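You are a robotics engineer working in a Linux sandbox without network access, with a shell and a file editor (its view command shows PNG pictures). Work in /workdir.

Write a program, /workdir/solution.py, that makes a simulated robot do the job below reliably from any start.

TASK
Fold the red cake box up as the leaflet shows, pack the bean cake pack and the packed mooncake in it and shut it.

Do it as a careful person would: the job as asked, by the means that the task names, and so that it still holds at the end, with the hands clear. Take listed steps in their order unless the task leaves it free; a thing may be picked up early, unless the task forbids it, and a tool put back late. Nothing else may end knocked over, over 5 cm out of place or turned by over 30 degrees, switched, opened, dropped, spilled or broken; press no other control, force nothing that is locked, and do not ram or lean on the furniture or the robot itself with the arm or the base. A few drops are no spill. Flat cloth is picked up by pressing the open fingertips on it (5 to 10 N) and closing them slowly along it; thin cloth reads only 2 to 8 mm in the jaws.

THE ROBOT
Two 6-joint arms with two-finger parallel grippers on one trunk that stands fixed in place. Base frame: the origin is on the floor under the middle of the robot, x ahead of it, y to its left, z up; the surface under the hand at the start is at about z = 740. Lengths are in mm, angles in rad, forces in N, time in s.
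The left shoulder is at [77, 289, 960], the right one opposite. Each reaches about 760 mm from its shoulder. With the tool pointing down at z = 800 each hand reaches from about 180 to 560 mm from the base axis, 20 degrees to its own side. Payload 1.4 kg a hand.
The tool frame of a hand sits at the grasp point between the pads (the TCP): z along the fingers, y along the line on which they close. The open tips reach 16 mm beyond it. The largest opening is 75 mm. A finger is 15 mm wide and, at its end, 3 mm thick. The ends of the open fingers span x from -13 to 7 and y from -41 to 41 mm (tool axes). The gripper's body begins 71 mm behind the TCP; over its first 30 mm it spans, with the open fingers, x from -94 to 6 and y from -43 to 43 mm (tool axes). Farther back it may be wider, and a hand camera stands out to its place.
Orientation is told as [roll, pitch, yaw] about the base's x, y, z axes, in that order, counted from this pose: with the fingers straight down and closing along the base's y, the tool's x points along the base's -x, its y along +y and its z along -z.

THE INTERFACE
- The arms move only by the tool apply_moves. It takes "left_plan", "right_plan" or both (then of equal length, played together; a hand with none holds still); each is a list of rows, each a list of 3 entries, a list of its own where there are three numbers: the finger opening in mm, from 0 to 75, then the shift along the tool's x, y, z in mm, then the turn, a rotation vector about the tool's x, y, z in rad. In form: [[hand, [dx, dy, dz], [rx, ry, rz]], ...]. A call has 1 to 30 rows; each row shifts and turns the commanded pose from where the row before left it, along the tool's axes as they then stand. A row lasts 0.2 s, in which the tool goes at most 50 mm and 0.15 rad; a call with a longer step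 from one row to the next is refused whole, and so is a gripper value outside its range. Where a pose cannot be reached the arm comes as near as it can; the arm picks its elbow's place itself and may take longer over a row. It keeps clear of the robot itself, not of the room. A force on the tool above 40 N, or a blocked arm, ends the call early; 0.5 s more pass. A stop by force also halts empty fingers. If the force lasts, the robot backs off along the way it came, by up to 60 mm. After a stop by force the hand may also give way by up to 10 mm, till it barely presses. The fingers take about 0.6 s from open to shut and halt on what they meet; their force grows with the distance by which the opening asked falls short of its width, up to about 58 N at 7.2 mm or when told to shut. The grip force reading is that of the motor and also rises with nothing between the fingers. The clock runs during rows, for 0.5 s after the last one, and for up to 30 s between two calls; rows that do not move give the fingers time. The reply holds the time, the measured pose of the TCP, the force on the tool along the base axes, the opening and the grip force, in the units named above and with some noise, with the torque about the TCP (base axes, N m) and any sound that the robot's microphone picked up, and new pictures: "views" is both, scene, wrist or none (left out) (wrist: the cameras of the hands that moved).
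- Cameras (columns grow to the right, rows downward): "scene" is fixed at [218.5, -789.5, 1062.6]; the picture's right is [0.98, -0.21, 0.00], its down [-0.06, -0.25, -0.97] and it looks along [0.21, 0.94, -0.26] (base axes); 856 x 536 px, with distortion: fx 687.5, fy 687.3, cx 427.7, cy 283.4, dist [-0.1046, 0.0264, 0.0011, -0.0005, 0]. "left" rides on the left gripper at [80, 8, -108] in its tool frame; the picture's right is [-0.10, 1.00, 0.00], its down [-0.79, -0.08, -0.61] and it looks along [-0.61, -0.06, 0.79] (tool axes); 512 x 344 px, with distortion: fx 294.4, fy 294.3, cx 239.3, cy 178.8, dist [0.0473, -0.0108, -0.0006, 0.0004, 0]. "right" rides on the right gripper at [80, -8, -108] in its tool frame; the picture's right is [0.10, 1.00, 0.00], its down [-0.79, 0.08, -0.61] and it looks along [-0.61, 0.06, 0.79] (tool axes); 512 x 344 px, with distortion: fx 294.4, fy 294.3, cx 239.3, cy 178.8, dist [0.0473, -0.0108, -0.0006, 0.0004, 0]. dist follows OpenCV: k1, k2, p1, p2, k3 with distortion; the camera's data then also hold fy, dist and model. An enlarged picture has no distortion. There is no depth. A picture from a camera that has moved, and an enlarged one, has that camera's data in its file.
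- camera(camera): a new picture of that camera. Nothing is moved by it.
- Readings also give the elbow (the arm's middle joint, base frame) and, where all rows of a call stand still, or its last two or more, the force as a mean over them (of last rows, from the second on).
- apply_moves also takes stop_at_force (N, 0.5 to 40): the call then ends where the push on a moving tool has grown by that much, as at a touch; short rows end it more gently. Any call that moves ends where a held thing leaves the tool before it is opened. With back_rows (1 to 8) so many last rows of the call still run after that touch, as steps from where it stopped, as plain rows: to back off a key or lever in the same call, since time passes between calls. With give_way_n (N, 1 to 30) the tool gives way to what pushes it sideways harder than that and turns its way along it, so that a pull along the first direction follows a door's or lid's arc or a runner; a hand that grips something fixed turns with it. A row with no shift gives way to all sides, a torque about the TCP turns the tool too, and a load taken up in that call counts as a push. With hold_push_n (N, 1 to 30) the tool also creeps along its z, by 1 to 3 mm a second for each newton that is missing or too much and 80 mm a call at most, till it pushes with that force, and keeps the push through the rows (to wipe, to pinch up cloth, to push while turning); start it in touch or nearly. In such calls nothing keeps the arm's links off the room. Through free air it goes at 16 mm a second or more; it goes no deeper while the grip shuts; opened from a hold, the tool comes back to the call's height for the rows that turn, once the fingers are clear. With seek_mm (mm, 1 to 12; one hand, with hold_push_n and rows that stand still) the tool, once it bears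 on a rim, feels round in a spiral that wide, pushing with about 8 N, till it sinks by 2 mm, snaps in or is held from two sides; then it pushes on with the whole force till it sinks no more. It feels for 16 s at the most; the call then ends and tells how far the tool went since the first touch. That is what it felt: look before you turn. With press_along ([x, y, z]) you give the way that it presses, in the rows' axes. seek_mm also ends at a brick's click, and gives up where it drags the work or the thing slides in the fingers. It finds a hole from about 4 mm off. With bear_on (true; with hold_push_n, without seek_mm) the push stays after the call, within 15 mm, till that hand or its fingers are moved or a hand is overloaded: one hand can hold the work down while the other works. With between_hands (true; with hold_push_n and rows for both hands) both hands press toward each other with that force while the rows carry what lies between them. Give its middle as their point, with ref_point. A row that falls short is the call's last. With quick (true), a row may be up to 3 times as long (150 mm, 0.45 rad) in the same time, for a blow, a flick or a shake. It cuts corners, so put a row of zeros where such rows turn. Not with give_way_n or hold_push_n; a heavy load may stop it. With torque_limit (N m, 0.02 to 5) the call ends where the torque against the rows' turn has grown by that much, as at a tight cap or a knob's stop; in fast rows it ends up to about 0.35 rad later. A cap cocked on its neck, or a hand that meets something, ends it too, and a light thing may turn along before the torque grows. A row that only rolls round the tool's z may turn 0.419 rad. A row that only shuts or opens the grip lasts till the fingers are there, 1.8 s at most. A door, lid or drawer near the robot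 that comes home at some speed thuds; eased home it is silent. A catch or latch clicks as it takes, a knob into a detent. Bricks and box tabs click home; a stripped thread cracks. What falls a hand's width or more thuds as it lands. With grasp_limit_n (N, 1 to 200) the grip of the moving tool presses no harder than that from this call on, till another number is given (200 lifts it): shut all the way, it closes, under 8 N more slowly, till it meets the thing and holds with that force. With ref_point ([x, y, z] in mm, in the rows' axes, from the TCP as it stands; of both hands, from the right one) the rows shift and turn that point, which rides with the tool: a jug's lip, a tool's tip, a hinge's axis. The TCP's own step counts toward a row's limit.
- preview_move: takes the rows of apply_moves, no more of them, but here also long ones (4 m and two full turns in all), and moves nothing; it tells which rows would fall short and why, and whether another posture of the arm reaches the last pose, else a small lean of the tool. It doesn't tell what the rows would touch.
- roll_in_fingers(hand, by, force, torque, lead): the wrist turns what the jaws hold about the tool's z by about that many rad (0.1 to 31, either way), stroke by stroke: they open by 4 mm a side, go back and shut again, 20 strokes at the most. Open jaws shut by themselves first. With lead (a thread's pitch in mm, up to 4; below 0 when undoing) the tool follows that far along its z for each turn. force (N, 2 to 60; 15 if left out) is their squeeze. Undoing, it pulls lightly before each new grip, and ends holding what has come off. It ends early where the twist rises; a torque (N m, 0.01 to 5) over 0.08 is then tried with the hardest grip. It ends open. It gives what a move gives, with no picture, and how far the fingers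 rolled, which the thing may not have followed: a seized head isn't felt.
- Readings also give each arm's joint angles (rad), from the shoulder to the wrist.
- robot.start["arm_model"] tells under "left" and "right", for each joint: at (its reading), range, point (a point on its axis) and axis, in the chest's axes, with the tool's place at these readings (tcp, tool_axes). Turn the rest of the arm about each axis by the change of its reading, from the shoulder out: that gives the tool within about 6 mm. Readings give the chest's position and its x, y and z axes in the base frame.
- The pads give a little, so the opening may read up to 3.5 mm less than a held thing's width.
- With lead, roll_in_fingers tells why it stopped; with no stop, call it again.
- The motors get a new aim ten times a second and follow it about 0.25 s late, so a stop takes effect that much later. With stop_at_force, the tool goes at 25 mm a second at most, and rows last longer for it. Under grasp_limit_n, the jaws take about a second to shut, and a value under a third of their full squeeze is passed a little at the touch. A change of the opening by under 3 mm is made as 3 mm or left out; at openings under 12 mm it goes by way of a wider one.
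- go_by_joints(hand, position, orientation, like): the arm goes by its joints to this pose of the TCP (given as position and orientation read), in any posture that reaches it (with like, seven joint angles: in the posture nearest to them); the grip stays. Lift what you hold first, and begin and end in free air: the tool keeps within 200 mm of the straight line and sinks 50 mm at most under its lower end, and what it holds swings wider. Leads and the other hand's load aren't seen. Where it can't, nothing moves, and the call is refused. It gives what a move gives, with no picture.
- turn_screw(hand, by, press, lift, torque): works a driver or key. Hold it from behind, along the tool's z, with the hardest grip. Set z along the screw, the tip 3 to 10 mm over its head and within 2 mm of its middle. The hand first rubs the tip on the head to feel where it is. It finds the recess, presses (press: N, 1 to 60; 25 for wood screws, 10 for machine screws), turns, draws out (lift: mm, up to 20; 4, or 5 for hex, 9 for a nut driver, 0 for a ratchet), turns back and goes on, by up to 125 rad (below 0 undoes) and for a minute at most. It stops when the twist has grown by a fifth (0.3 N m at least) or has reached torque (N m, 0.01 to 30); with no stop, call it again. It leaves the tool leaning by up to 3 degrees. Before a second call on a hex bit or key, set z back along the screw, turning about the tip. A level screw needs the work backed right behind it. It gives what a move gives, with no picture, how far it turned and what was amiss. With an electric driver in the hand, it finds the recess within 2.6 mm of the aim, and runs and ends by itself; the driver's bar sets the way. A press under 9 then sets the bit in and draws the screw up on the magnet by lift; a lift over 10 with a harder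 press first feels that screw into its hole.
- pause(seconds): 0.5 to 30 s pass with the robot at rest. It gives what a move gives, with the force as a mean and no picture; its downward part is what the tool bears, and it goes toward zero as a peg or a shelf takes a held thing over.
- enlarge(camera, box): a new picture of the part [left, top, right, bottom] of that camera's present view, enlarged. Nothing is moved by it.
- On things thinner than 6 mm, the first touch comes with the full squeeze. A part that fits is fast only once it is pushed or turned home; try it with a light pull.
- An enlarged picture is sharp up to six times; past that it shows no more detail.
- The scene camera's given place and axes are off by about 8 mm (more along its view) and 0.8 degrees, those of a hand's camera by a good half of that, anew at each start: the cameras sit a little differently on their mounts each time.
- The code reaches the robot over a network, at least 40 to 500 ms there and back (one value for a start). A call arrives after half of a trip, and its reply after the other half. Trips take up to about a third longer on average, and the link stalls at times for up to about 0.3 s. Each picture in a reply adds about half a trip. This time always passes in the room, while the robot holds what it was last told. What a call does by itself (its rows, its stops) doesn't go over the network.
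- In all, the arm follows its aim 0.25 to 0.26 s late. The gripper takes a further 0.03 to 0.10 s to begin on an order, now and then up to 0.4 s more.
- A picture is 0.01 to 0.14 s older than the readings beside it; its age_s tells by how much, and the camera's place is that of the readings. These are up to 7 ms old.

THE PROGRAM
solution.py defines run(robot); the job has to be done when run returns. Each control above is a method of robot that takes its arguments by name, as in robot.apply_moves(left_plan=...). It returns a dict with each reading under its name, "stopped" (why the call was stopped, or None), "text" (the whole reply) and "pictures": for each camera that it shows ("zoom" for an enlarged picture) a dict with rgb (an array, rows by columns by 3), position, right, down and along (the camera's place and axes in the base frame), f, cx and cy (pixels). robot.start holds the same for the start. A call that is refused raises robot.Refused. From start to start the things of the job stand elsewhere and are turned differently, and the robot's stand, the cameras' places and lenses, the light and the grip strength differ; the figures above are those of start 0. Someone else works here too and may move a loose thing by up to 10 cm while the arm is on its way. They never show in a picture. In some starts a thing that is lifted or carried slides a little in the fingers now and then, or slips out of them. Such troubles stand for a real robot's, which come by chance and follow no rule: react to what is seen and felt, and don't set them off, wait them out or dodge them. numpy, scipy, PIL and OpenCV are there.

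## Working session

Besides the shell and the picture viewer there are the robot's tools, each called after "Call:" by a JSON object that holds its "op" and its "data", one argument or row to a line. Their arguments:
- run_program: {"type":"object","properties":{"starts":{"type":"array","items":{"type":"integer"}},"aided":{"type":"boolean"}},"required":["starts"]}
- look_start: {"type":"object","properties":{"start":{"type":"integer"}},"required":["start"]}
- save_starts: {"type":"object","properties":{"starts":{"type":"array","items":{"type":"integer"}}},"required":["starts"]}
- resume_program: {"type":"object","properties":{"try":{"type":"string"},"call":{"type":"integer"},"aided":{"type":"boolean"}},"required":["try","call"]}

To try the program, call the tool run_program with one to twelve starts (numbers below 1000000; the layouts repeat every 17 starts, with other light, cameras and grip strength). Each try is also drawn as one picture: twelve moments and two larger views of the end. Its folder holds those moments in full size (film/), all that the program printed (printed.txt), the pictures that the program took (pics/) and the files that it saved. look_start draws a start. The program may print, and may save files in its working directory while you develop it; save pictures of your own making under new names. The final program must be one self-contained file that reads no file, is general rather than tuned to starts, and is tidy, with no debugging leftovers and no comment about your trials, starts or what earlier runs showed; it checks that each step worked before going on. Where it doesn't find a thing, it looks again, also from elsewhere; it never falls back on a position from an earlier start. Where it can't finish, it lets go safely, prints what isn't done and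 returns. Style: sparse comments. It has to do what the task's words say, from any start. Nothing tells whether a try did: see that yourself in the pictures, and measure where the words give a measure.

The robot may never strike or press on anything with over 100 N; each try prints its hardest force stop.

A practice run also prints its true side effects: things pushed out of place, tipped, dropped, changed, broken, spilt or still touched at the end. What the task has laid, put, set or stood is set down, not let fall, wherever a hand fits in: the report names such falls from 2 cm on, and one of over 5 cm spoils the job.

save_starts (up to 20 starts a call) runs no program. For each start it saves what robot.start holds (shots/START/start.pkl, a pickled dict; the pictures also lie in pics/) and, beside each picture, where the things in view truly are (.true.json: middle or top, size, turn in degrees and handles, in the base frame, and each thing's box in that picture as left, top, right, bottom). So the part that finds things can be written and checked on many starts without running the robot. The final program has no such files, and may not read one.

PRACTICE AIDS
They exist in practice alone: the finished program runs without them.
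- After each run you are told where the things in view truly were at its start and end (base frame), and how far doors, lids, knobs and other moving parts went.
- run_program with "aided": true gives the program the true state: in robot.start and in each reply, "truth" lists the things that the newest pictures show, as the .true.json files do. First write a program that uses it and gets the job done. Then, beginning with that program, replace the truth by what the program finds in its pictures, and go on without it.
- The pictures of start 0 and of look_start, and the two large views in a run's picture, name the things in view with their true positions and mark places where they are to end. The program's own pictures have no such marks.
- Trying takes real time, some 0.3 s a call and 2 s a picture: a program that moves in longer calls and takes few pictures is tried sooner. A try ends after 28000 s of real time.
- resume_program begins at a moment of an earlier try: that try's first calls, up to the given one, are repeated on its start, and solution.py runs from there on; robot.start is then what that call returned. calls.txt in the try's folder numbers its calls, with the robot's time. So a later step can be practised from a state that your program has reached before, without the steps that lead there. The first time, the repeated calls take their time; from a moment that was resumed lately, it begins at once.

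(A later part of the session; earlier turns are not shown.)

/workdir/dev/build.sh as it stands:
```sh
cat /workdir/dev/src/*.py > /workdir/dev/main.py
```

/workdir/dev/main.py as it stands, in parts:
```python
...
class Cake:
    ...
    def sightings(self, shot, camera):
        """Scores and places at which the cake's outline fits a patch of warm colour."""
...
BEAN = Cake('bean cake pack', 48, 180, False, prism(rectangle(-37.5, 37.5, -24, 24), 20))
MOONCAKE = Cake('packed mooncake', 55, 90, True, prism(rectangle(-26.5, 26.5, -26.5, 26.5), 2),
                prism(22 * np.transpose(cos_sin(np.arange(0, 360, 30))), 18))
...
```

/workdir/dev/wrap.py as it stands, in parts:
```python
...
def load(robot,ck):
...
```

```bash
cd /workdir; cat dev/src/e_items.py; cat dev/plan.txt; cat dev/cakeview.py; cat dev/mk.py; cat dev/ed.py
```

```text
# ---------------------------------------------------------------- the cakes

def prism(outline, height):
    return np.array([(x, y, z) for x, y in outline for z in (0, height)])


class Cake:
    """`width` is where the jaws take it, `period` the turn after which it looks the same."""

    def __init__(self, name, width, period, brown, *solids):
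        self.name, self.width, self.period, self.brown, self.solids = name, width, period, brown, solids

    def outline(self, shot, camera, place):
        mask = np.zeros(shot.rgb.shape[:2], np.uint8)
        for solid in self.solids:
            pixels = shot.project(camera, apply(flat(*place), solid))
            cv2.fillConvexPoly(mask, cv2.convexHull(np.int32(16 * np.clip(pixels, -999, 999))), 1, shift=4)
        return mask

    def sightings(self, shot, camera):
        """Scores and places at which the cake's outline fits a patch of warm colour."""
        r, g, b = np.moveaxis(shot.rgb, 2, 0)
        warm = np.uint8((r - b > 0.04 * (r + b) + 4) & (g - b > 0.025 * (r + g + 12)) & ~is_red(shot.rgb))
        for operation, size in ((cv2.MORPH_OPEN, 3), (cv2.MORPH_CLOSE, 7)):
            warm = cv2.morphologyEx(warm, operation, np.ones((size, size)))
        vote, brown = np.float32(np.where(warm, 1, is_hand(shot.rgb) - 1.0)), r - g > 0.42 * (r - b)
        for stats, centre in list(zip(*cv2.connectedComponentsWithStats(warm)[2:]))[1:]:
            ray = camera[:3, :3] @ [*(centre - shot.centre) / shot.focal, 1]
            start = camera[:3, 3] + ray * (TABLE + 10 - camera[2, 3]) / min(ray[2], -0.01)
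            area = self.outline(shot, camera, [*start[:2], 0]).sum()
            if ray[2] > -0.3 or area < 300 or not 0.5 < stats[cv2.CC_STAT_AREA] / area < 2.6:
                continue

            def cover(place):
                mask = self.outline(shot, camera, place)
                return cv2.mean(vote, mask)[0] * cv2.countNonZero(mask)

            place = max((climb(cover, np.r_[start[:2], yaw]) for yaw in range(0, self.period, 45)), key=cover)
            mask = self.outline(shot, camera, place)
            ring = cv2.dilate(mask, np.ones((13, 13))) > cv2.dilate(mask, np.ones((5, 5)))
            whole = shot.inside(shot.project(camera, apply(flat(*place), self.solids[0])), 0).all()
            if whole and ((r - b) / (r + b + 12))[mask > 0].mean() > 0.1 and (brown[mask > 0].mean() > 0.33) == self.brown:
                yield vote[mask > 0].mean() - warm[ring].mean(), place


def climb(score, place):
    best = score(place)
    for size in (8, 4, 2, 1, 0.5):
        for _ in range(12):
            value, trial = max(((score(p), p) for p in place + size * np.vstack([np.eye(3), -np.eye(3)]) * [1, 1, 2]), key=lambda t: t[0])
            if value <= best:
                break
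            best, place = value, trial
    return place


BEAN = Cake('bean cake pack', 48, 180, False, prism(rectangle(-37.5, 37.5, -24, 24), 20))
MOONCAKE = Cake('packed mooncake', 55, 90, True, prism(rectangle(-26.5, 26.5, -26.5, 26.5), 2),
                prism(22 * np.transpose(cos_sin(np.arange(0, 360, 30))), 18))
LEAN, GENTLE = 25, 6


def see_cake(rig, cake, shots):
    """Glare may hide a part of the cake, so a weaker match will do where it was last seen."""
    last = rig.cakes.get(cake, np.zeros(3))
    found = [(score + 0.27 * (np.linalg.norm(place[:2] - last[:2]) < 25), place)
             for shot in shots for score, place in cake.sightings(shot, rig.belief.camera(shot)[0])]
    score, place = max(found, key=lambda seen: seen[0], default=(0, None))
    if score > 0.62:
        rig.cakes[cake] = place
    return score > 0.62


def in_box(rig, cake):
    """The cake's place in the box's frame, or None if it lies outside."""
    place = offset_to(rig, rig.cakes[cake])
    return place if rig.locked and (np.abs(place[:2]) < [60, 80]).all() else None


def look_down(rig, x, y):
    """Beside the standing lid, the hand keeps to the front."""
    near_lid = [v > -200 for v in (rig.planned(RIGHT)[1, 3], y - rig.belief.place[1])]
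    x = np.clip(x, 330, rig.belief.place[0] - 20 if rig.locked and near_lid[1] else 480)
    M = inv(rig.box) @ flat(x, y, 0) @ viewing(RIGHT, 0, 10, 0, (0, 0, 0), 320)
    via = [pose(-100, -200, M[2, 3], 0, 5)] if rig.locked and near_lid[0] != near_lid[1] else []
    rig.go({RIGHT: via + [Way(M, opening=75), Way()], LEFT: inv(rig.box) @ flat(330, 300, 0) @ pose(0, 0, 220, -30)})
    return rig.shoot([RIGHT])


def locate(rig, cake):
    last, box = [rig.cakes[cake][:2]] if cake in rig.cakes else [], rig.belief.place[:2]
    for x, y in last + [box - [0, 0 if rig.locked else 200], (330, -100), (480, -150), (480, -330), (330, -330), (400, -230)]:
        with suppress(Stopped):
            if see_cake(rig, cake, look_down(rig, x, y)):
                return
    raise Trouble(f'the {cake.name} is not to be found')


def grasp(rig, place, lean, z=0):
    return inv(rig.box) @ flat(*place) @ pose(5, 0, z, 0, -lean)


def choose_grasp(rig, cake, leans):
    x, y, yaw = rig.cakes[cake]
    yaws = sorted(np.arange(-110 + (yaw + 110) % cake.period, 130, cake.period), key=lambda yaw: abs(yaw - 10))
    for lean in leans:
        for yaw in yaws:
            M = grasp(rig, (x, y, yaw), lean)
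            if rig.reaches(RIGHT, shift(M, z=60), M, shift(M, -8)):
                return M, lean
    return None, None


def release(rig, opening):
    rig.grip(RIGHT, opening)
    rig.grip(RIGHT, opening, 1, grasp_limit_n=200)


def holds(rig, cake):
    return abs(rig.gap(RIGHT) - cake.width) < 5


def take(rig, cake, leans, attempt):
    """Looks again on the way down, since the cake may be moved. Gives the hand's lean and height."""
    def astray():
        seen = see_cake(rig, cake, rig.shoot([RIGHT]))
        u, v, yaw = xy_yaw(inv(flat(*aimed)) @ flat(*rig.cakes[cake]))
        if not seen and not attempt:
            raise Stopped(f'the {cake.name} is out of sight')
        return abs(u) > 14 or abs(v) > 5 or abs((yaw + cake.period / 2) % cake.period - cake.period / 2) > 8

    for _ in range(5):
        aimed, (M, lean) = rig.cakes[cake], choose_grasp(rig, cake, leans)
        if M is None:
            raise Stopped(f'the {cake.name} is out of reach')
        rig.go({RIGHT: [Way(shift(M, z=np.clip(rig.planned(RIGHT)[2, 3], 38, 80)), opening=75), shift(M, z=38), Way()]})
        if astray():
            continue
        rig.go({RIGHT: [shift(M, z=12), Way()]}, step=8)
        if not astray():
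            break
        rig.go({RIGHT: shift(M, z=38)})
    else:
        raise Stopped(f'the {cake.name} does not lie between the fingers')
    rig.go({RIGHT: Way(M, -3 * UP)}, step=6)
    z = rig.tip(RIGHT)[2, 3] + 5
    rig.go({RIGHT: [shift(M, z=z + 1), Way()]})
    for _ in range(5):
        gap = rig.gap(RIGHT)
        rig.grip(RIGHT, 0, grasp_limit_n=GENTLE)
        if gap - rig.gap(RIGHT) < 0.5:
            break
    if not holds(rig, cake):
        raise Stopped(f'the fingers have missed the {cake.name}')
    return lean, z


def carry_cake(rig, cake, ways, M):
    """Sets the cake down at M, or back where it was if the way is barred."""
    home = rig.planned(RIGHT)
    try:
        rig.go({RIGHT: [shift(home, z=32)] + ways + [shift(M, z=14)]}, carrying=True, step=20)
        rig.go({RIGHT: [M, Way(shift(M, z=-3), -1.5 * UP)]}, carrying=True, step=6)
    except Stopped:
        if holds(rig, cake):
            here = rig.planned(RIGHT)
            rig.go({RIGHT: [shift(here, z=100 - here[2, 3]), shift(home, z=100), shift(home, z=10), home]}, step=15)
        else:
            rig.cakes[cake] = xy_yaw(rig.box @ rig.tip(RIGHT))
        raise
    M = shift(M, z=rig.tip(RIGHT)[2, 3] + 1 - M[2, 3])
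    rig.go({RIGHT: M})
    release(rig, cake.width + 9)
    M = M @ frame(origin=[0, 0, -40])
    rig.go({RIGHT: [M, shift(M, -15, 0, 70)]}, step=15)


def bare_table(rig, points):
    """For points on the table's plane: 1 where the first pictures showed its blue, -1 where something else, 0 if unseen."""
    blueness = []
    for shot in rig.table_shots:
        pixels = shot.project(rig.belief.camera(shot)[0], np.dstack([points, np.full(points.shape[:2], TABLE)]))
        rgb = shot.colours(pixels)
        value = (rgb[..., 2] - rgb[..., 0]) / (rgb[..., 2] + rgb[..., 0] + 12)
        blueness.append(np.where(shot.inside(pixels) & ~is_hand(rgb) & ~is_red(rgb), value, np.nan))
    best, worst = np.fmax.reduce(blueness), np.fmin.reduce(blueness)
    blue = (best > 0.5 * np.nanpercentile(best, 75)) & (worst > -0.15)
    return np.where(np.isnan(best), 0, np.where(blue, 1, -1))


def table_edge(rig):
    x = rig.belief.place[0]
    points = np.moveaxis(np.mgrid[150:x + 100:4, -350:350:10], 0, -1)
    rows = bare_table(rig, points).sum(1)
    return points[np.cumsum(np.r_[0, rows[:-1]]).argmin(), 0, 0]


def free_spot(rig, cake, limit):
    """The nearest bit of bare table to the right of the work."""
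    spots = np.mgrid[345:501:15, limit - 25:limit - 190:-15].reshape(2, -1).T
    disc = np.array([(x, y) for x in range(-60, 61, 15) for y in range(-60, 61, 15) if np.hypot(x, y) < 65])
    cost = np.linalg.norm(spots - rig.cakes[cake][:2], axis=1) + 3000 * (bare_table(rig, spots[:, None] + disc) < 1).mean(1)
    for other, place in rig.cakes.items():
        cost += 3000 * (np.linalg.norm(spots - place[:2], axis=1) < 110) * (other is not cake)
    return spots[cost.argmin()]


def draw_out(rig, cake):
    """Feels for the table, then draws a cake that lies too near the trunk outward under a light touch."""
    x, y, _ = rig.cakes[cake]
    if x > 300:
        raise Trouble(f'the {cake.name} is out of reach')
    M = inv(rig.box) @ flat(max(x + 5, 210), y, 0) @ pose(0, 0, 0, 0, 5)
    rig.go({RIGHT: [Way(shift(M, 65, 0, 60), opening=16), shift(M, 65, 0, 20)]})
    rig.go({RIGHT: Way(shift(M, 65), -3 * UP)}, step=6)
    M = shift(M, z=rig.tip(RIGHT)[2, 3] + 20)
    rig.go({RIGHT: [shift(M, 65, 0, 15), shift(M, z=15)]})
    rig.go({RIGHT: [M, Way(M, -2 * UP), Way(shift(M, 70), np.array([1, 0, -2])), shift(M, 70, 0, 50)]}, step=6)
    rig.cakes[cake][0] += 50


def set_aside(rig, cake, limit):
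    """Brings the cake to the right of `limit`, and to where it can be taken as packing needs."""
    def attempt(number):
        leans = (LEAN, 12, 35, 0, -10)
        if choose_grasp(rig, cake, leans)[0] is None:
            return draw_out(rig, cake)
        lean, z = take(rig, cake, leans, number)
        place = [*free_spot(rig, cake, limit), 0]
        M = grasp(rig, place, lean, z)
        carry_cake(rig, cake, [shift(M, z=32)], M)
        rig.cakes[cake] = np.array(place)

    def handy():
        locate(rig, cake)
        return in_box(rig, cake) is not None or rig.cakes[cake][1] < limit and choose_grasp(rig, cake, [LEAN])[0] is not None

    ensure(rig, f'setting the {cake.name} aside', handy, attempt, 5)


def pack(rig, cake, v):
    def attempt(number):
        z = take(rig, cake, [LEAN], number)[1] + 3
        ways = [pose(u, v, z + up, 0, -LEAN) for u, v, up in ((-16, -185, 32), (-16, -170, 95), (-16, v, 95), (-3, v, 55))]
        carry_cake(rig, cake, ways, pose(9, v, z, 0, -LEAN))
        rig.cakes[cake] = xy_yaw(rig.box @ flat(4, v, 0, 0))

    def packed():
        set_aside(rig, cake, rig.belief.place[1] - 170)
        return in_box(rig, cake) is not None

    ensure(rig, f'packing the {cake.name}', packed, attempt, 5)


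def make_room(rig, side):
    """Pushes the bean cake pack toward a side wall, but short of where the lid's wing comes down. Gives its inner edge."""
    def span():
        return side * apply(flat(*offset_to(rig, rig.cakes[BEAN]), 0), BEAN.solids[0])[:, 1]

    def attempt(_):
        u, v, _ = offset_to(rig, rig.cakes[BEAN])
        first, last = (pose(np.clip(u, -15, 9), side * v, 13, 0, -LEAN) for v in (span().min() - 12, 65 - np.ptp(span())))
        rig.go({RIGHT: [Way(shift(first, -25, 0, 95), opening=0), shift(first, -12, 0, 50), first]}, step=15)
        rig.go({RIGHT: [Way(last, np.array([0, side, 0])), Way(), shift(last, 0, -10 * side, 3)]}, step=4)
        rig.go({RIGHT: [shift(last, -12, -10 * side, 50), shift(last, -25, -10 * side, 95)]}, step=15)
        locate(rig, BEAN)

    ensure(rig, 'making room in the box', lambda: span().min() > 7 or span().max() > 65, attempt)
    return span().min()


def pack_cakes(rig):
    pack(rig, BEAN, 18)
    side = LEFT if in_box(rig, BEAN)[1] > -20 else RIGHT
    edge = make_room(rig, side)
    look(rig)
    pack(rig, MOONCAKE, side * np.clip(edge - 38, -30, -20))
    rig.belief.loosen(5, 0.3)
    look(rig)


if not rig.places: prepare(rig);wrap.checkpoint(rig)
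if not rig.locked=={1,-1} or rig.holder and not rig.belief['right wing']>50: fold_box(rig)
if not all(c in rig.cakes and in_box(rig,c) is not None for c in (BEAN,MOONCAKE)): pack_cakes(rig)
shut_box(rig)
"""python3 dev/cakeview.py FILE.pkl ... -> /tmp/a.png"""
import sys,pickle; sys.path.insert(0,'/workdir/dev')
import os; os.system('sh /workdir/dev/build.sh')
from main import *
rows=[]
for f in sys.argv[1:]:
    d=pickle.load(open(f,'rb'));cake=BEAN if d['cake'][0]=='b' else MOONCAKE
    s,C=d['shots'][0];s.rgb=cv2.imdecode(s.rgb,1).astype(np.float32);im=s.rgb.astype(np.uint8).copy()
    r,g,b=np.moveaxis(s.rgb,2,0);warm=np.uint8((r-b>0.04*(r+b)+4)&(g-b>0.025*(r+g+12))&~is_red(s.rgb))
    m=np.dstack([warm*255,is_hand(s.rgb)*120,is_red(s.rgb)*200]).astype(np.uint8)
    for sc,p in cake.sightings(s,C):
        print(f[-30:],round(sc,2),p.round());c=cv2.findContours(cake.outline(s,C,p),0,1)[0]
        for x in(im,m): cv2.drawContours(x,c,-1,(0,255,0),1)
    rows.append(np.hstack([im,m]))
cv2.imwrite('/tmp/a.png',np.vstack(rows)[...,::-1])
"""python3 dev/mk.py [RUN CALL] ['plan body'] : writes a dev solution.py"""
import sys,os
os.system('sh /workdir/dev/build.sh');a=sys.argv[1:]
ck=(a[0],int(a[1])) if a and a[0][:3].isdigit() else None
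body=a[-1] if a and not a[-1].isdigit() else open('/workdir/dev/plan.txt').read()
open('/workdir/solution.py','w').write("import sys; sys.path.insert(0,'/workdir/dev')\nimport wrap,main\nfrom main import *\nlook=wrap.look_\ndef plan(rig):\n"+''.join('    '+l+'\n' for l in body.strip('\n').split('\n'))+f"def run(robot): wrap.run(robot,plan,{ck})\n")
import re,os
os.chdir('/workdir')
A='dev/src/a_geom.py';B='dev/src/b_see.py';C='dev/src/c_move.py';D='dev/src/d_fold.py';I='dev/src/e_items.py';F='dev/src/f_shut.py';R='dev/src/g_run.py';W='dev/wrap.py'
def sub(f,a,b,n=1):
    s=open(f).read();assert s.count(a)>=1,(f,a)
    if n==1: assert s.count(a)==1,('many',f,a)
    open(f,'w').write(s.replace(a,b))
def fn(f,name,new):
    """replace a top-level function or a method"""
    s=open(f).read();m=re.search(r'^( *)(def|class) '+name+r'\b',s,re.M);ind=m[1]
    e=re.search(r'\n\n+(?= {0,%d}\S)'%len(ind),s[m.start():]);end=m.start()+e.start() if e else len(s.rstrip('\n'))
    open(f,'w').write(s[:m.start()]+new.strip('\n')+s[end:])
```

```bash
cd /workdir; cat dev/wrap.py; ls runs/098_start22 | head -100; tail -30 runs/098_start22/log.txt | cut -c1-220
```

```text
"""dev wrapper: counts calls, logs estimate vs truth, saves shots and checkpoints"""
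import sys,os,pickle,glob,traceback,time,copy
import main
from main import *
np.set_printoptions(precision=1,suppress=True,linewidth=200)
TR={'front wall':'front','back wall':'back','lid':'lid','tuck flap':'tuck'}
for w in('left','right'): TR.update({w+' front ear':w+' front ear',w+' back ear':w+' back ear',w+' lid wing':w+' wing',w+' outer wall':w+' outer',w+' wall top':w+' top',w+' inner wall':w+' inner'})
def short(n): return n if ' ' not in n else n[0]+(''.join(x[0] for x in n.split()[1:]) if 'ear' in n else n.split()[1][:3])
class G: n=0;truth={};log=None;k=0;rig=None;t=0;mock=False;watch=();views='scene'
def where(n=3): return '>'.join([f.name for f in traceback.extract_stack() if f.filename.endswith('main.py') and f.name not in('<lambda>','ensure','held','go','work','send','fold_box','run','build_side','attempt','shut_box')][-n:])
def log(*a):
    print(G.n,*a,file=G.log,flush=True)
class Proxy:
    def __init__(s,r): s.r=r;s.start=r.start;s.Refused=r.Refused
    def __getattr__(s,k):
        def f(**kw):
            w=k=='apply_moves' and not G.mock and any(x in where(9) for x in G.watch) and 'look' not in where() and 'hold_box' not in where() and 'let_go' not in where()
            if w: kw['views']=G.views
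            r=getattr(s.r,k)(**kw);G.n+=1;G.t=r.get('time',G.t)
            if k=='apply_moves':
                G.truth={}
                if r.get('heard') or r['stopped'] or any('out of reach' in x for x in r): log('   !!',where(),r.get('heard'),r['stopped'],[f'{a} {b}' for a,b in r.items() if 'out of reach' in a])
                odd={a:b for a,b in r.items() if not a.startswith(('left_','right_','chest')) and 'allow a turn' not in a and 'stop' not in a and a not in('time','stopped','text','pictures','truth','heard') and 'out of reach' not in a}
                if odd: log('   ??',where(),odd)
                G.text=r['text']
            G.truth.update({t['name']:t for t in r.get('truth',[])})
            if w: log('   w',where(),*[f'{short(n)}:{a:.0f}' for n,a in true_angles(G.truth).items() if abs(a)>2.5 and (abs(a-90)>3 or n in('lid','tuck','back','front') or 'wing' in n)],*[f"{n[:4]}{np.round(t['centre']).astype(int).tolist()}y{t['yaw']:.0f}t{t['tilt']:.0f}" for n,t in G.truth.items() if n in('red cake box','bean cake pack','packed mooncake')])
            return r
        return f
def true_angles(T): return {TR[n[13:]]:t['now'] for n,t in T.items() if 'now' in t and n[13:] in TR}
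def report(b,T):
    t=T.get('red cake box');A=true_angles(T);o=f'{b.place.round()}'
    if t:
        o+=f" d{(b.place-[*t['centre'][:2],(t['yaw']+270)%360-180]).round()}"+(f" tilt{t['tilt']}" if t['tilt'] else '')
    if abs(b.x[TILT])>1.5: o+=f' T{b.x[TILT]:.0f}'
    o=o.replace('.','')
    for n in CREASES:
        e=b[n];a=A.get(n)
        if abs(e)>2.5 or (a and abs(a)>2.5): o+=f' {short(n)}:{e:.0f}'+(f'~{b.sd(n):.0f}' if b.sd(n)>2 else '')+('?' if a is None else f'({a:.0f})' if abs(a-e)>2.5 else '')
    return o
_see=Belief.see
def see(b,shots,*a,**k):
    pre=b.x.copy(),b.P.astype(np.float64).copy(),dict(b.last_q);t=time.time();ok=_see(b,shots,*a,**k);G.k+=1
    S=[]
    for s in shots: c=copy.copy(s);c.rgb=cv2.imencode('.png',s.rgb.round().clip(0,255).astype(np.uint8))[1];S.append(c)
    pickle.dump(dict(fixed=set(b.fixed),pre=pre,post=b.x,shots=S,a=a,k=k,truth=G.truth,where=where(),ok=ok,n=G.n),open(f'see_{G.n:04d}_{G.k:03d}.pkl','wb'))
    h,d,_=np.sum(b.support(shots,b.x),1)
    log(where(),''.join(HAND[s.s][0] for s in shots),'' if ok else 'NO',f'{h:.0f}/{d:.0f}',report(b,G.truth),f'{time.time()-t:.0f}s');return ok
_see_cake=main.see_cake
def see_cake_(rig,cake,shots):
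    ok=_see_cake(rig,cake,shots);t=G.truth.get(cake.name);p=rig.cakes.get(cake)
    if G.mock: return ok
    L=[f'{sc:.2f}' for s in shots for sc,_ in cake.sightings(s,rig.belief.camera(s)[0]) if sc>.4]
    log(where(),cake.name[:4],L,'NO' if not ok else f'{p.round()} box{offset_to(rig,p).round()}',f"d{(p[:2]-t['centre'][:2]).round()} {(p[2]-t['yaw']+cake.period/2)%cake.period-cake.period/2:.0f}" if t and ok else t and t['centre'],f"tilt{t['tilt']} z{t['centre'][2]}" if t and (t['tilt'] or t['centre'][2]>756) else '')
    S=[]
    for s in shots: c=copy.copy(s);c.rgb=cv2.imencode('.png',s.rgb.round().clip(0,255).astype(np.uint8))[1];S.append((c,rig.belief.camera(s)[0]))
    pickle.dump(dict(shots=S,cake=cake.name,truth=t),open(f'cake_{G.n:04d}_{cake.name[0]}.pkl','wb'));return ok
_look=main.look
def look_(rig,*c,**k):
    r=_look(rig,*c,**k);checkpoint(rig);return r
def checkpoint(rig):
    if G.mock: return
    d={k:v for k,v in rig.__dict__.items() if k!='robot'};d['reply']={k:v for k,v in rig.reply.items() if k not in('pictures',)}
    d['cakes']={c.name:p for c,p in rig.cakes.items()}
    if d.pop('table_shots'):
        if not os.path.exists('table.pkl'): pickle.dump(rig.table_shots,open('table.pkl','wb'))
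        d['table']=os.path.basename(os.getcwd())
    pickle.dump(d,open(f'ck_{G.n:04d}.pkl','wb'))
_go=Rig.go
def go(rig,ways,*a,**k):
    try: _go(rig,ways,*a,**k)
    finally:
        if not G.mock: print(G.n,where(),*[f'{HAND[s][0]}{rig.tip(s)[:3,3].round()} w{rig.planned(s)[:3,3].round()} F{-rig.box[:3,:3].T@rig.reply[HAND[s]+"_force"]} o{rig.gap(s)}' for s in ways],file=G.moves,flush=True)
def load(robot,ck):
    run,n=ck;f=glob.glob(f'/workdir/runs/{run}*/ck_{n:04d}.pkl')[0]
    rig=Rig.__new__(Rig);rig.__dict__.update(pickle.load(open(f,'rb')));rig.robot=robot;G.n=n
    if not hasattr(rig.belief,'fixed'): rig.belief.fixed=set()
    rig.cakes={c:rig.__dict__.get('cakes',{})[c.name] for c in (BEAN,MOONCAKE) if c.name in rig.__dict__.get('cakes',{})}
    rig.table_shots=[];rig.__dict__.setdefault('adrift',{1,-1})
    if hasattr(rig,'table'): rig.table_shots=pickle.load(open(f'/workdir/runs/{rig.table}/table.pkl','rb'))
    d=max(np.abs(np.subtract(rig.reply[h+'_position'],robot.start[h+'_position'])).max() for h in HAND.values() if h+'_position' in robot.start) if 'left_position' in robot.start and not G.mock else 0
    if d>3: print('replay differs',d)
    return rig
def run(robot,plan,ck=None):
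    G.log=open('log.txt','w');G.moves=open('moves.txt','w');G.n=G.k=0;t=time.time()
    if not G.mock: Belief.see=see
    main.wrap_tell=(lambda *a:0) if G.mock else tell;main.look=look_;main.see_cake=see_cake_;Rig.go=go;robot=Proxy(robot)
    rig=G.rig=load(robot,ck) if ck else Rig(robot)
    if not G.mock: pickle.dump(rig.belief,open('belief0.pkl','wb'))
    try: plan(rig)
    except Trouble as e: print('TROUBLE',e,[f.name for f in traceback.extract_tb(e.__traceback__)][2:])
    print('calls',G.n,'t',G.t,'real',round(time.time()-t))
def tell(rig,t,*cams):
    for c in cams or ('scene',): rig.robot.camera(camera=c)
    T=G.truth['red cake box'];A=true_angles(G.truth)
    log(t,T['centre'],T['yaw'],T['tilt'],*[f'{short(n)}:{a:.0f}' for n,a in A.items() if n in('lid','tuck') or 'wing' in n],*[f'{HAND[s][0]}{rig.tip(s)[:3,3].round()} w{rig.planned(s)[:3,3].round()} F{-rig.box[:3,:3].T@rig.reply[HAND[s]+"_force"]} o{rig.gap(s)}' for s in HAND if np.abs(rig.tip(s)[1,3])<150])
belief0.pkl
cake_0011_b.pkl
cake_0011_p.pkl
cake_0013_b.pkl
cake_0017_b.pkl
cake_0019_b.pkl
cake_0031_b.pkl
cake_0034_p.pkl
cake_0298_b.pkl
cake_0302_b.pkl
cake_0304_b.pkl
cake_0317_b.pkl
cake_0322_b.pkl
cake_0327_p.pkl
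cake_0331_p.pkl
cake_0333_p.pkl
cake_0345_p.pkl
cake_0347_p.pkl
cake_0349_p.pkl
cake_0351_p.pkl
cake_0353_p.pkl
cake_0355_p.pkl
cake_0357_p.pkl
calls.txt
ck_0038.pkl
ck_0076.pkl
ck_0089.pkl
ck_0100.pkl
ck_0106.pkl
ck_0116.pkl
ck_0121.pkl
ck_0138.pkl
ck_0156.pkl
ck_0162.pkl
ck_0166.pkl
ck_0173.pkl
ck_0180.pkl
ck_0190.pkl
ck_0197.pkl
ck_0203.pkl
ck_0222.pkl
ck_0228.pkl
ck_0234.pkl
ck_0240.pkl
ck_0247.pkl
ck_0254.pkl
ck_0264.pkl
ck_0285.pkl
ck_0289.pkl
ck_0296.pkl
ck_0325.pkl
film
film.png
log.txt
moves.txt
pics
printed.txt
see_0011_001.pkl
see_0038_002.pkl
see_0040_003.pkl
see_0042_004.pkl
see_0044_005.pkl
see_0046_006.pkl
see_0048_007.pkl
see_0050_008.pkl
see_0052_009.pkl
see_0054_010.pkl
see_0056_011.pkl
see_0059_012.pkl
see_0061_013.pkl
see_0063_014.pkl
see_0065_015.pkl
see_0067_016.pkl
see_0069_017.pkl
see_0071_018.pkl
see_0073_019.pkl
see_0075_020.pkl
see_0081_021.pkl
see_0089_022.pkl
see_0091_023.pkl
see_0100_024.pkl
see_0106_025.pkl
see_0116_026.pkl
see_0121_027.pkl
see_0138_028.pkl
see_0156_029.pkl
see_0162_030.pkl
see_0166_031.pkl
see_0173_032.pkl
see_0180_033.pkl
see_0183_034.pkl
see_0190_035.pkl
see_0197_036.pkl
see_0203_037.pkl
see_0222_038.pkl
see_0228_039.pkl
see_0234_040.pkl
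see_0240_041.pkl
see_0247_042.pkl
see_0254_043.pkl
240 flatten_wing>look lr  378/479 [413 111  -1] d[12 -5 -1] front:90 back:88 lfe:-36 lbe:-16? lwin:-8(-4) rfe:90 rbe:90 rout:90 rtop:92 rinn:87 2s
247 fold_ear>look lr  403/492 [414 111  -1] d[12 -4 -0] front:90 back:89 lfe:-36 lbe:93(89) lwin:-7? rfe:90 rbe:90 rout:90 rtop:92 rinn:87 3s
249    ?? fold_ear {'the left forearm leant on something, up to 9 N': ''}
250    ?? fold_ear {'the left forearm leant on something, up to 10 N': ''}
251    ?? fold_ear {'the left forearm leant on something, up to 7 N': ''}
254 fold_ear>look lr  375/459 [414 107  -3] d[10 -4 -0] front:90 back:89 lfe:91~3 lbe:93(89) rfe:90 rbe:90 rout:90 rtop:92 rinn:87 6s
257 bend_side>lift_edge>glance l  61/93 [415 107  -3] d[11 -4 -1] front:90 back:89 lfe:91~3 lbe:93(89) rfe:90 rbe:90 rout:90 rtop:92 rinn:87 0s
264 bend_side>look lr  374/448 [416 105  -3] d[12 -6 -1] front:90 back:89 lfe:91~2 lbe:93(89) linn:22~4? rfe:90 rbe:90 rout:90 rtop:92 rinn:87 1s
271    !! roll_side None stopped in row 6 (left hand): the held thing left the tool; the commanded pose is now the measured one []
271    ?? roll_side {'stopped in row 6 (left hand)': 'the held thing left the tool; the commanded pose is now the measured one'}
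272    !! roll_side click, click None []
285 roll_side>look lr  360/463 [416 107  -1] d[13 -6 -0] front:90 back:89 lfe:90 lbe:90? lout:90 ltop:92 linn:87 rfe:90 rbe:90 rout:90 rtop:92 rinn:87 1s
289 carry_box>look lr  389/500 [395  63   1] d[12 -5 -1] front:90 back:89 lfe:90 lbe:90? lout:90 ltop:92 linn:87 rfe:90 rbe:90 rout:90 rtop:92 rinn:87 0s
296 let_go>look lr  676/804 [396  65   1] d[13 -4 -1] front:90? back:89? lfe:90 lbe:90 lwin:2 lout:90 ltop:92 linn:87 rfe:90 rbe:90? rout:90 rtop:92 rinn:87 0s
298 set_aside>handy>locate bean ['0.95'] [ 491. -241.   -1.] box[  92. -308.   -2.] d[ 6. -4.] -1 
302 pack>take>astray bean ['0.90'] [ 490. -238.   -1.] box[  91. -305.   -2.] d[ 5. -1.] -1 
304 pack>take>astray bean ['0.90'] [ 491. -239.  179.] box[  92. -305.  178.] d[ 6. -2.] -1 
317 set_aside>handy>locate bean ['0.91'] [399.  81.  -1.] box[ 4. 15. -2.] d[15. -3.] -2 
322 pack_cakes>make_room>locate bean ['0.94'] [404. 108. 179.] box[  9.  43. 178.] d[16. -3.] -1 
325 pack_cakes>look lr  660/795 [395  66   1] d[12 -8 -0] front:90? back:89? lfe:90 lbe:90 lwin:2 lout:90 ltop:92 linn:87 rfe:90 rbe:90? rout:90 rtop:92 rinn:87 0s
327 set_aside>handy>locate pack ['0.87'] [ 371. -231.  -44.] box[ -28. -296.  -45.] d[ 7. -2.] -2 
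331 pack>take>astray pack ['0.82'] [ 372. -230.   47.] box[ -27. -295.   46.] d[ 8. -1.] -1 
333 pack>take>astray pack ['0.82'] [ 371. -229.   47.] box[ -28. -295.   46.] d[ 7. -0.] -1 
345 set_aside>handy>locate pack [] NO [386.0, 47.0, 754.0] 
347 set_aside>handy>locate pack [] NO [386.0, 47.0, 754.0] 
349 set_aside>handy>locate pack [] NO [386.0, 47.0, 754.0] 
351 set_aside>handy>locate pack [] NO [386.0, 47.0, 754.0] 
353 set_aside>handy>locate pack [] NO [386.0, 47.0, 754.0] 
355 set_aside>handy>locate pack [] NO [386.0, 47.0, 754.0] 
357 set_aside>handy>locate pack [] NO [386.0, 47.0, 754.0] 
```

```bash
cd /workdir; grep -E "locate pack" runs/098_start28/log.txt runs/098_start19/log.txt| cut -c1-200; python3 dev/cakeview.py runs/098_start22/cake_0345_p.pkl runs/098_start22/cake_0347_p.pkl $(ls runs/098_start28/cake_*_p.pkl | tail -7 | head -1) $(ls runs/098_start19/cake_*_p.pkl | tail -1)
```

```text
runs/098_start28/log.txt:16 set_aside>handy>locate pack ['0.99'] [ 348. -332.  -39.] box[  54. -331.  -40.] d[-6.  9.] 1 
runs/098_start28/log.txt:344 set_aside>handy>locate pack ['0.96'] [ 355. -331.  -39.] box[ -40. -409.  -38.] d[ 1. 10.] 1 
runs/098_start28/log.txt:363 set_aside>handy>locate pack [] NO [402.0, 45.0, 754.0] 
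runs/098_start28/log.txt:365 set_aside>handy>locate pack [] NO [402.0, 45.0, 754.0] 
runs/098_start28/log.txt:367 set_aside>handy>locate pack [] NO [402.0, 45.0, 754.0] 
runs/098_start28/log.txt:369 set_aside>handy>locate pack [] NO [402.0, 45.0, 754.0] 
runs/098_start28/log.txt:371 set_aside>handy>locate pack [] NO [402.0, 45.0, 754.0] 
runs/098_start28/log.txt:373 set_aside>handy>locate pack [] NO [402.0, 45.0, 754.0] 
runs/098_start28/log.txt:375 set_aside>handy>locate pack [] NO [402.0, 45.0, 754.0] 
runs/098_start19/log.txt:34 set_aside>handy>locate pack ['0.89'] [598.  -3.   8.] box[ 147. -218.  -13.] d[2. 7.] -2 
runs/098_start19/log.txt:52 set_aside>handy>locate pack ['0.88'] [ 493. -246.    2.] box[ -38. -409.  -19.] d[2. 7.] 0 
runs/098_start19/log.txt:375 set_aside>handy>locate pack ['0.90'] [ 498. -251.    1.] box[  94. -319.   -1.] d[7. 2.] -1 
runs/098_start19/log.txt:393 set_aside>handy>locate pack ['0.81'] [397.  40.   3.] box[  0. -25.   1.] d[9. 2.] 0 
ns/098_start19/cake_0393_p.pkl 0.76 [397.  40.   3.]
```

View /tmp/a.png

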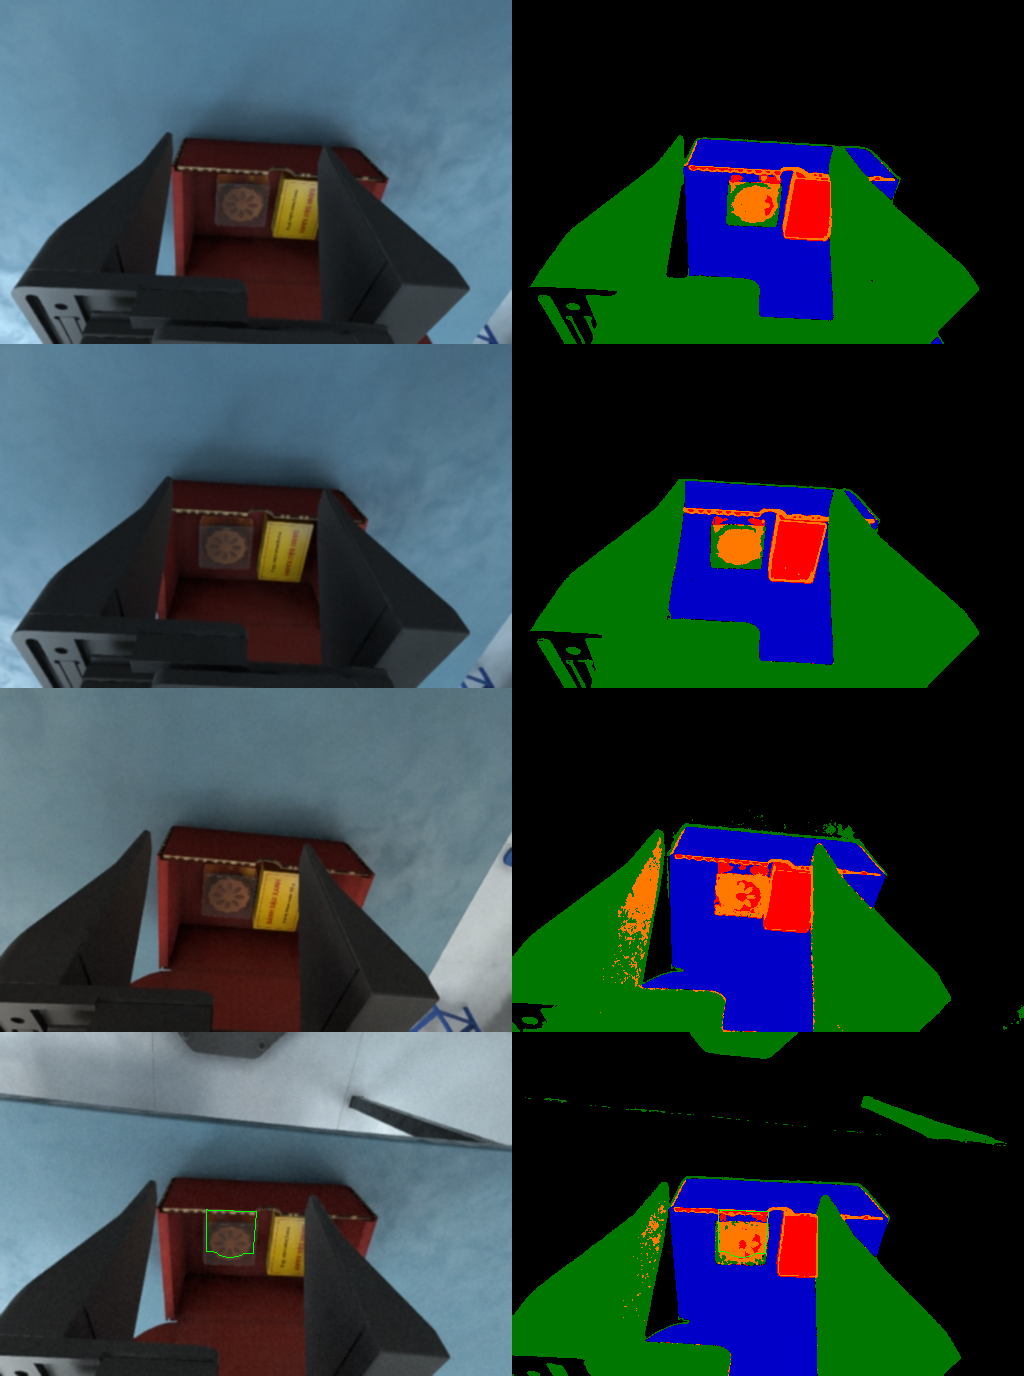

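```bash
cd /workdir; cat > dev/cakeeval.py <<'E'
import sys,pickle,glob,os; sys.path.insert(0,'/workdir/dev')
os.system('sh /workdir/dev/build.sh')
from main import *
from multiprocessing import Pool
def one(f):
    d=pickle.load(open(f,'rb'));cake=BEAN if d['cake'][0]=='b' else MOONCAKE;t=d['truth'];out=[]
    for s,C in d['shots']:
        s.rgb=cv2.imdecode(s.rgb,1).astype(np.float32)
        out+=list(cake.sightings(s,C))
    if not t: return f,cake.name[0],None,None,max([s for s,_ in out],default=0),len(d['shots'])
    good=[(s,p) for s,p in out if np.linalg.norm(p[:2]-t['centre'][:2])<28];bad=[s for s,p in out if np.linalg.norm(p[:2]-t['centre'][:2])>=28]
    g=max(good,key=lambda x:x[0],default=(0,None))
    e=None if g[1] is None else np.r_[g[1][:2]-t['centre'][:2],(g[1][2]-t['yaw']+cake.period/2)%cake.period-cake.period/2].round()
    return f,cake.name[0],g[0],e,max(bad,default=0),len(d['shots'])
fs=sorted(glob.glob('runs/*/cake_*.pkl'))
R=Pool(6).map(one,fs)
pickle.dump(R,open(sys.argv[1],'wb'))
old={r[0]:r for r in pickle.load(open(sys.argv[2],'rb'))} if len(sys.argv)>2 else {}
for c in 'bp':
    g=[r[2] for r in R if r[1]==c and r[2] is not None];print(c,len(g),np.percentile(g,[10,25,50,75]).round(2),'maxbad',max(r[4] for r in R if r[1]==c and r[2] is not None))
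for r in R:
    o=old.get(r[0])
    if r[2] is None: continue
    if (not old and (r[2]<.7 or r[4]>.3)) or (o and (abs(o[2]-r[2])>.08 or r[4]>.3 or (r[3] is not None and o[3] is not None and np.abs(r[3]-o[3]).max()>4))): print(r[0][5:],round(r[2],2),r[3],round(r[4],2),'| old',o and (round(o[2],2),o[3],round(o[4],2)))
E
nproc; time python3 dev/cakeeval.py /tmp/old.pkl
```

```text
2
b 100 [0.81 0.89 0.94 0.97] maxbad 0.7749254844161901
p 92 [0.   0.57 0.86 0.94] maxbad 0.6983181238174438
092_start15/cake_0331_p.pkl 0.59 [-11.  -8.   0.] 0 | old None
092_start15/cake_0348_p.pkl 0.58 [-11.  -9.  -1.] 0 | old None
092_start15/cake_0365_p.pkl 0.59 [-11.  -8.  -1.] 0 | old None
092_start15/cake_0382_p.pkl 0.56 [-11. -10.  -1.] 0 | old None
092_start15/cake_0399_p.pkl 0.56 [-12.  -9.  -1.] 0 | old None
093_start13/cake_0009_b.pkl 0.97 [-5.  7.  2.] 0.64 | old None
093_start13/cake_0017_b.pkl 0 None 0 | old None
093_start13/cake_0036_b.pkl 0.56 [ 0. 14.  2.] 0 | old None
093_start13/cake_0048_b.pkl 0.98 [3. 9. 2.] 0.57 | old None
093_start13/cake_0057_p.pkl 0.49 [ 1. 15.  3.] 0 | old None
093_start14/cake_0009_b.pkl 0.98 [-6.  6.  1.] 0.62 | old None
093_start2/cake_0009_p.pkl 0.9 [ 1.  4. -3.] 0.33 | old None
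093_start2/cake_0015_b.pkl 0 None 0 | old None
098_start19/cake_0031_b.pkl 0.96 [1. 7. 0.] 0.48 | old None
098_start22/cake_0011_b.pkl 0.91 [ 4. -2. -1.] 0.58 | old None
098_start22/cake_0345_p.pkl 0 None 0 | old None
098_start22/cake_0347_p.pkl 0 None 0 | old None
098_start22/cake_0349_p.pkl 0 None 0 | old None
098_start22/cake_0351_p.pkl 0 None 0 | old None
098_start22/cake_0353_p.pkl 0 None 0 | old None
098_start22/cake_0355_p.pkl 0 None 0 | old None
098_start22/cake_0357_p.pkl 0 None 0 | old None
098_start25/cake_0046_p.pkl 0 None 0.7 | old None
098_start28/cake_0011_b.pkl 0.92 [-5.  3.  0.] 0.77 | old None
098_start28/cake_0363_p.pkl 0 None 0 | old None
098_start28/cake_0365_p.pkl 0 None 0 | old None
098_start28/cake_0367_p.pkl 0 None 0 | old None
098_start28/cake_0369_p.pkl 0 None 0 | old None
098_start28/cake_0371_p.pkl 0 None 0 | old None
098_start28/cake_0373_p.pkl 0 None 0 | old None
098_start28/cake_0375_p.pkl 0 None 0 | old None
098_start30/cake_0011_b.pkl 0.94 [-7. 11.  1.] 0.54 | old None
098_start30/cake_0017_b.pkl 0.56 [-6. 15.  1.] 0 | old None
098_start30/cake_0020_b.pkl 0.49 [-7. 16.  3.] 0 | old None
098_start30/cake_0022_b.pkl 0 None 0 | old None
098_start30/cake_0039_b.pkl 0.61 [-5. 19.  2.] 0 | old None
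098_start30/cake_0041_b.pkl 0 None 0 | old None
098_start30/cake_0053_b.pkl 0.95 [ 2. 13.  1.] 0.59 | old None
098_start30/cake_0060_p.pkl 0.55 [-2. 17.  3.] 0 | old None
098_start30/cake_0063_p.pkl 0.51 [-4. 16.  3.] 0 | old None
098_start30/cake_0065_p.pkl 0 None 0 | old None
098_start30/cake_0082_p.pkl 0.51 [-2. 17.  3.] 0 | old None
098_start30/cake_0084_p.pkl 0 None 0 | old None
real	0m9.973s
user	0m19.031s
sys	0m0.394s
```

```bash
cd /workdir; grep -E "bean|pack " runs/098_start25/log.txt | head -20| cut -c1-200; grep -E "bean|pack " runs/098_start30/log.txt | head -20| cut -c1-200; python3 dev/cakeview.py runs/098_start25/cake_0046_p.pkl runs/098_start30/cake_0020_b.pkl runs/098_start30/cake_0022_b.pkl runs/098_start30/cake_0065_p.pkl
```

```text
11 prepare bean ['0.95', '0.98'] [259. -37.  -4.] box[  14. -275.  -11.] d[-8.  6.] -1 
11 prepare pack ['0.92', '0.95', '0.92', '0.95'] [347.  42.   9.] box[ 112. -206.    2.] d[-9.  5.] -1 
13 set_aside>handy>locate bean ['0.94'] [249. -35.  -3.] box[   5. -272.  -10.] d[-18.   8.] 0 
23 set_aside>take>astray bean ['0.85'] [249. -34.  -3.] box[   5. -271.  -10.] d[-18.   9.] 0 
25 set_aside>take>astray bean ['0.81'] [248. -35.  -3.] box[   4. -272.  -10.] d[-19.   8.] 0 
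37 set_aside>handy>locate bean ['0.90'] [ 465. -250.    0.] box[ 195. -510.   -7.] d[-14.   7.] 0 
40 set_aside>handy>locate pack ['0.85'] [335.  46.  11.] box[ 100. -201.    4.] d[-21.   9.] 1 
44 set_aside>take>astray pack ['0.75'] [331.  47.  10.] box[  96. -200.    3.] d[-25.  10.] 0 
46 set_aside>take>astray pack ['0.71'] [328.  46.  10.] box[  93. -201.    3.] d[-28.   9.] 0 
58 set_aside>handy>locate pack ['0.78'] [ 494. -370.    2.] box[ 210. -633.   -5.] d[-14.   5.] 2 
11 prepare bean ['0.94', '0.59', '0.52', '0.93', '0.90', '0.91'] [461. -38. -30.] box[ -14. -313.  -41.] d[-7. 10.] 2 
11 prepare pack ['0.92', '0.83', '0.75', '0.87'] [355. -31. -26.] box[-116. -286.  -37.] d[-8.  7.] 2 
13 set_aside>handy>locate bean ['0.91'] [458. -37. -31.] box[ -17. -311.  -42.] d[-10.  11.] 1 
17 set_aside>take>astray bean ['0.56'] [462. -33. 149.] box[ -12. -308.  138.] d[-6. 15.] 1 
20 set_aside>take>astray bean ['0.49'] [461. -32. -30.] box[ -12. -307.  -41.] d[-7. 16.] 2 
22 set_aside>take>astray bean [] NO [468.0, -48.0, 750.0] 
35 set_aside>handy>locate bean ['0.94'] [463. -34. -30.] box[ -11. -311.  -41.] d[-5. 14.] 2 
39 set_aside>take>astray bean ['0.61'] [463. -29. -30.] box[ -10. -307.  -41.] d[-5. 19.] 2 
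41 set_aside>take>astray bean [] NO [468.0, -48.0, 750.0] 
53 set_aside>handy>locate bean ['0.95', '0.44', '0.60'] [ 461. -249.   -1.] box[ -55. -522.  -12.] d[ 2. 13.] 1 
56 set_aside>handy>locate pack ['0.84'] [357. -25. -26.] box[-114. -282.  -37.] d[-6. 13.] 2 
60 set_aside>take>astray pack ['0.55'] [361. -21. -25.] box[-109. -279.  -36.] d[-2. 17.] 3 
63 set_aside>take>astray pack ['0.51'] [359. -21.  65.] box[-111. -279.   54.] d[-4. 17.] 3 
65 set_aside>take>astray pack [] NO [363.0, -38.0, 751.0] 
78 set_aside>handy>locate pack ['0.85'] [360. -21. -26.] box[-111. -279.  -37.] d[-3. 17.] 2 
82 set_aside>take>astray pack ['0.50'] [361. -21. -25.] box[-110. -278.  -36.] d[-2. 17.] 3 
84 set_aside>take>astray pack [] NO [363.0, -38.0, 751.0] 
96 set_aside>handy>locate pack ['0.85'] [ 339. -246.   91.] box[-175. -495.   80.] d[ 6. 11.] 3 
ns/098_start25/cake_0046_p.pkl 0.7 [327.  46.  10.]
ns/098_start30/cake_0020_b.pkl 0.49 [461. -32. -29.]
```

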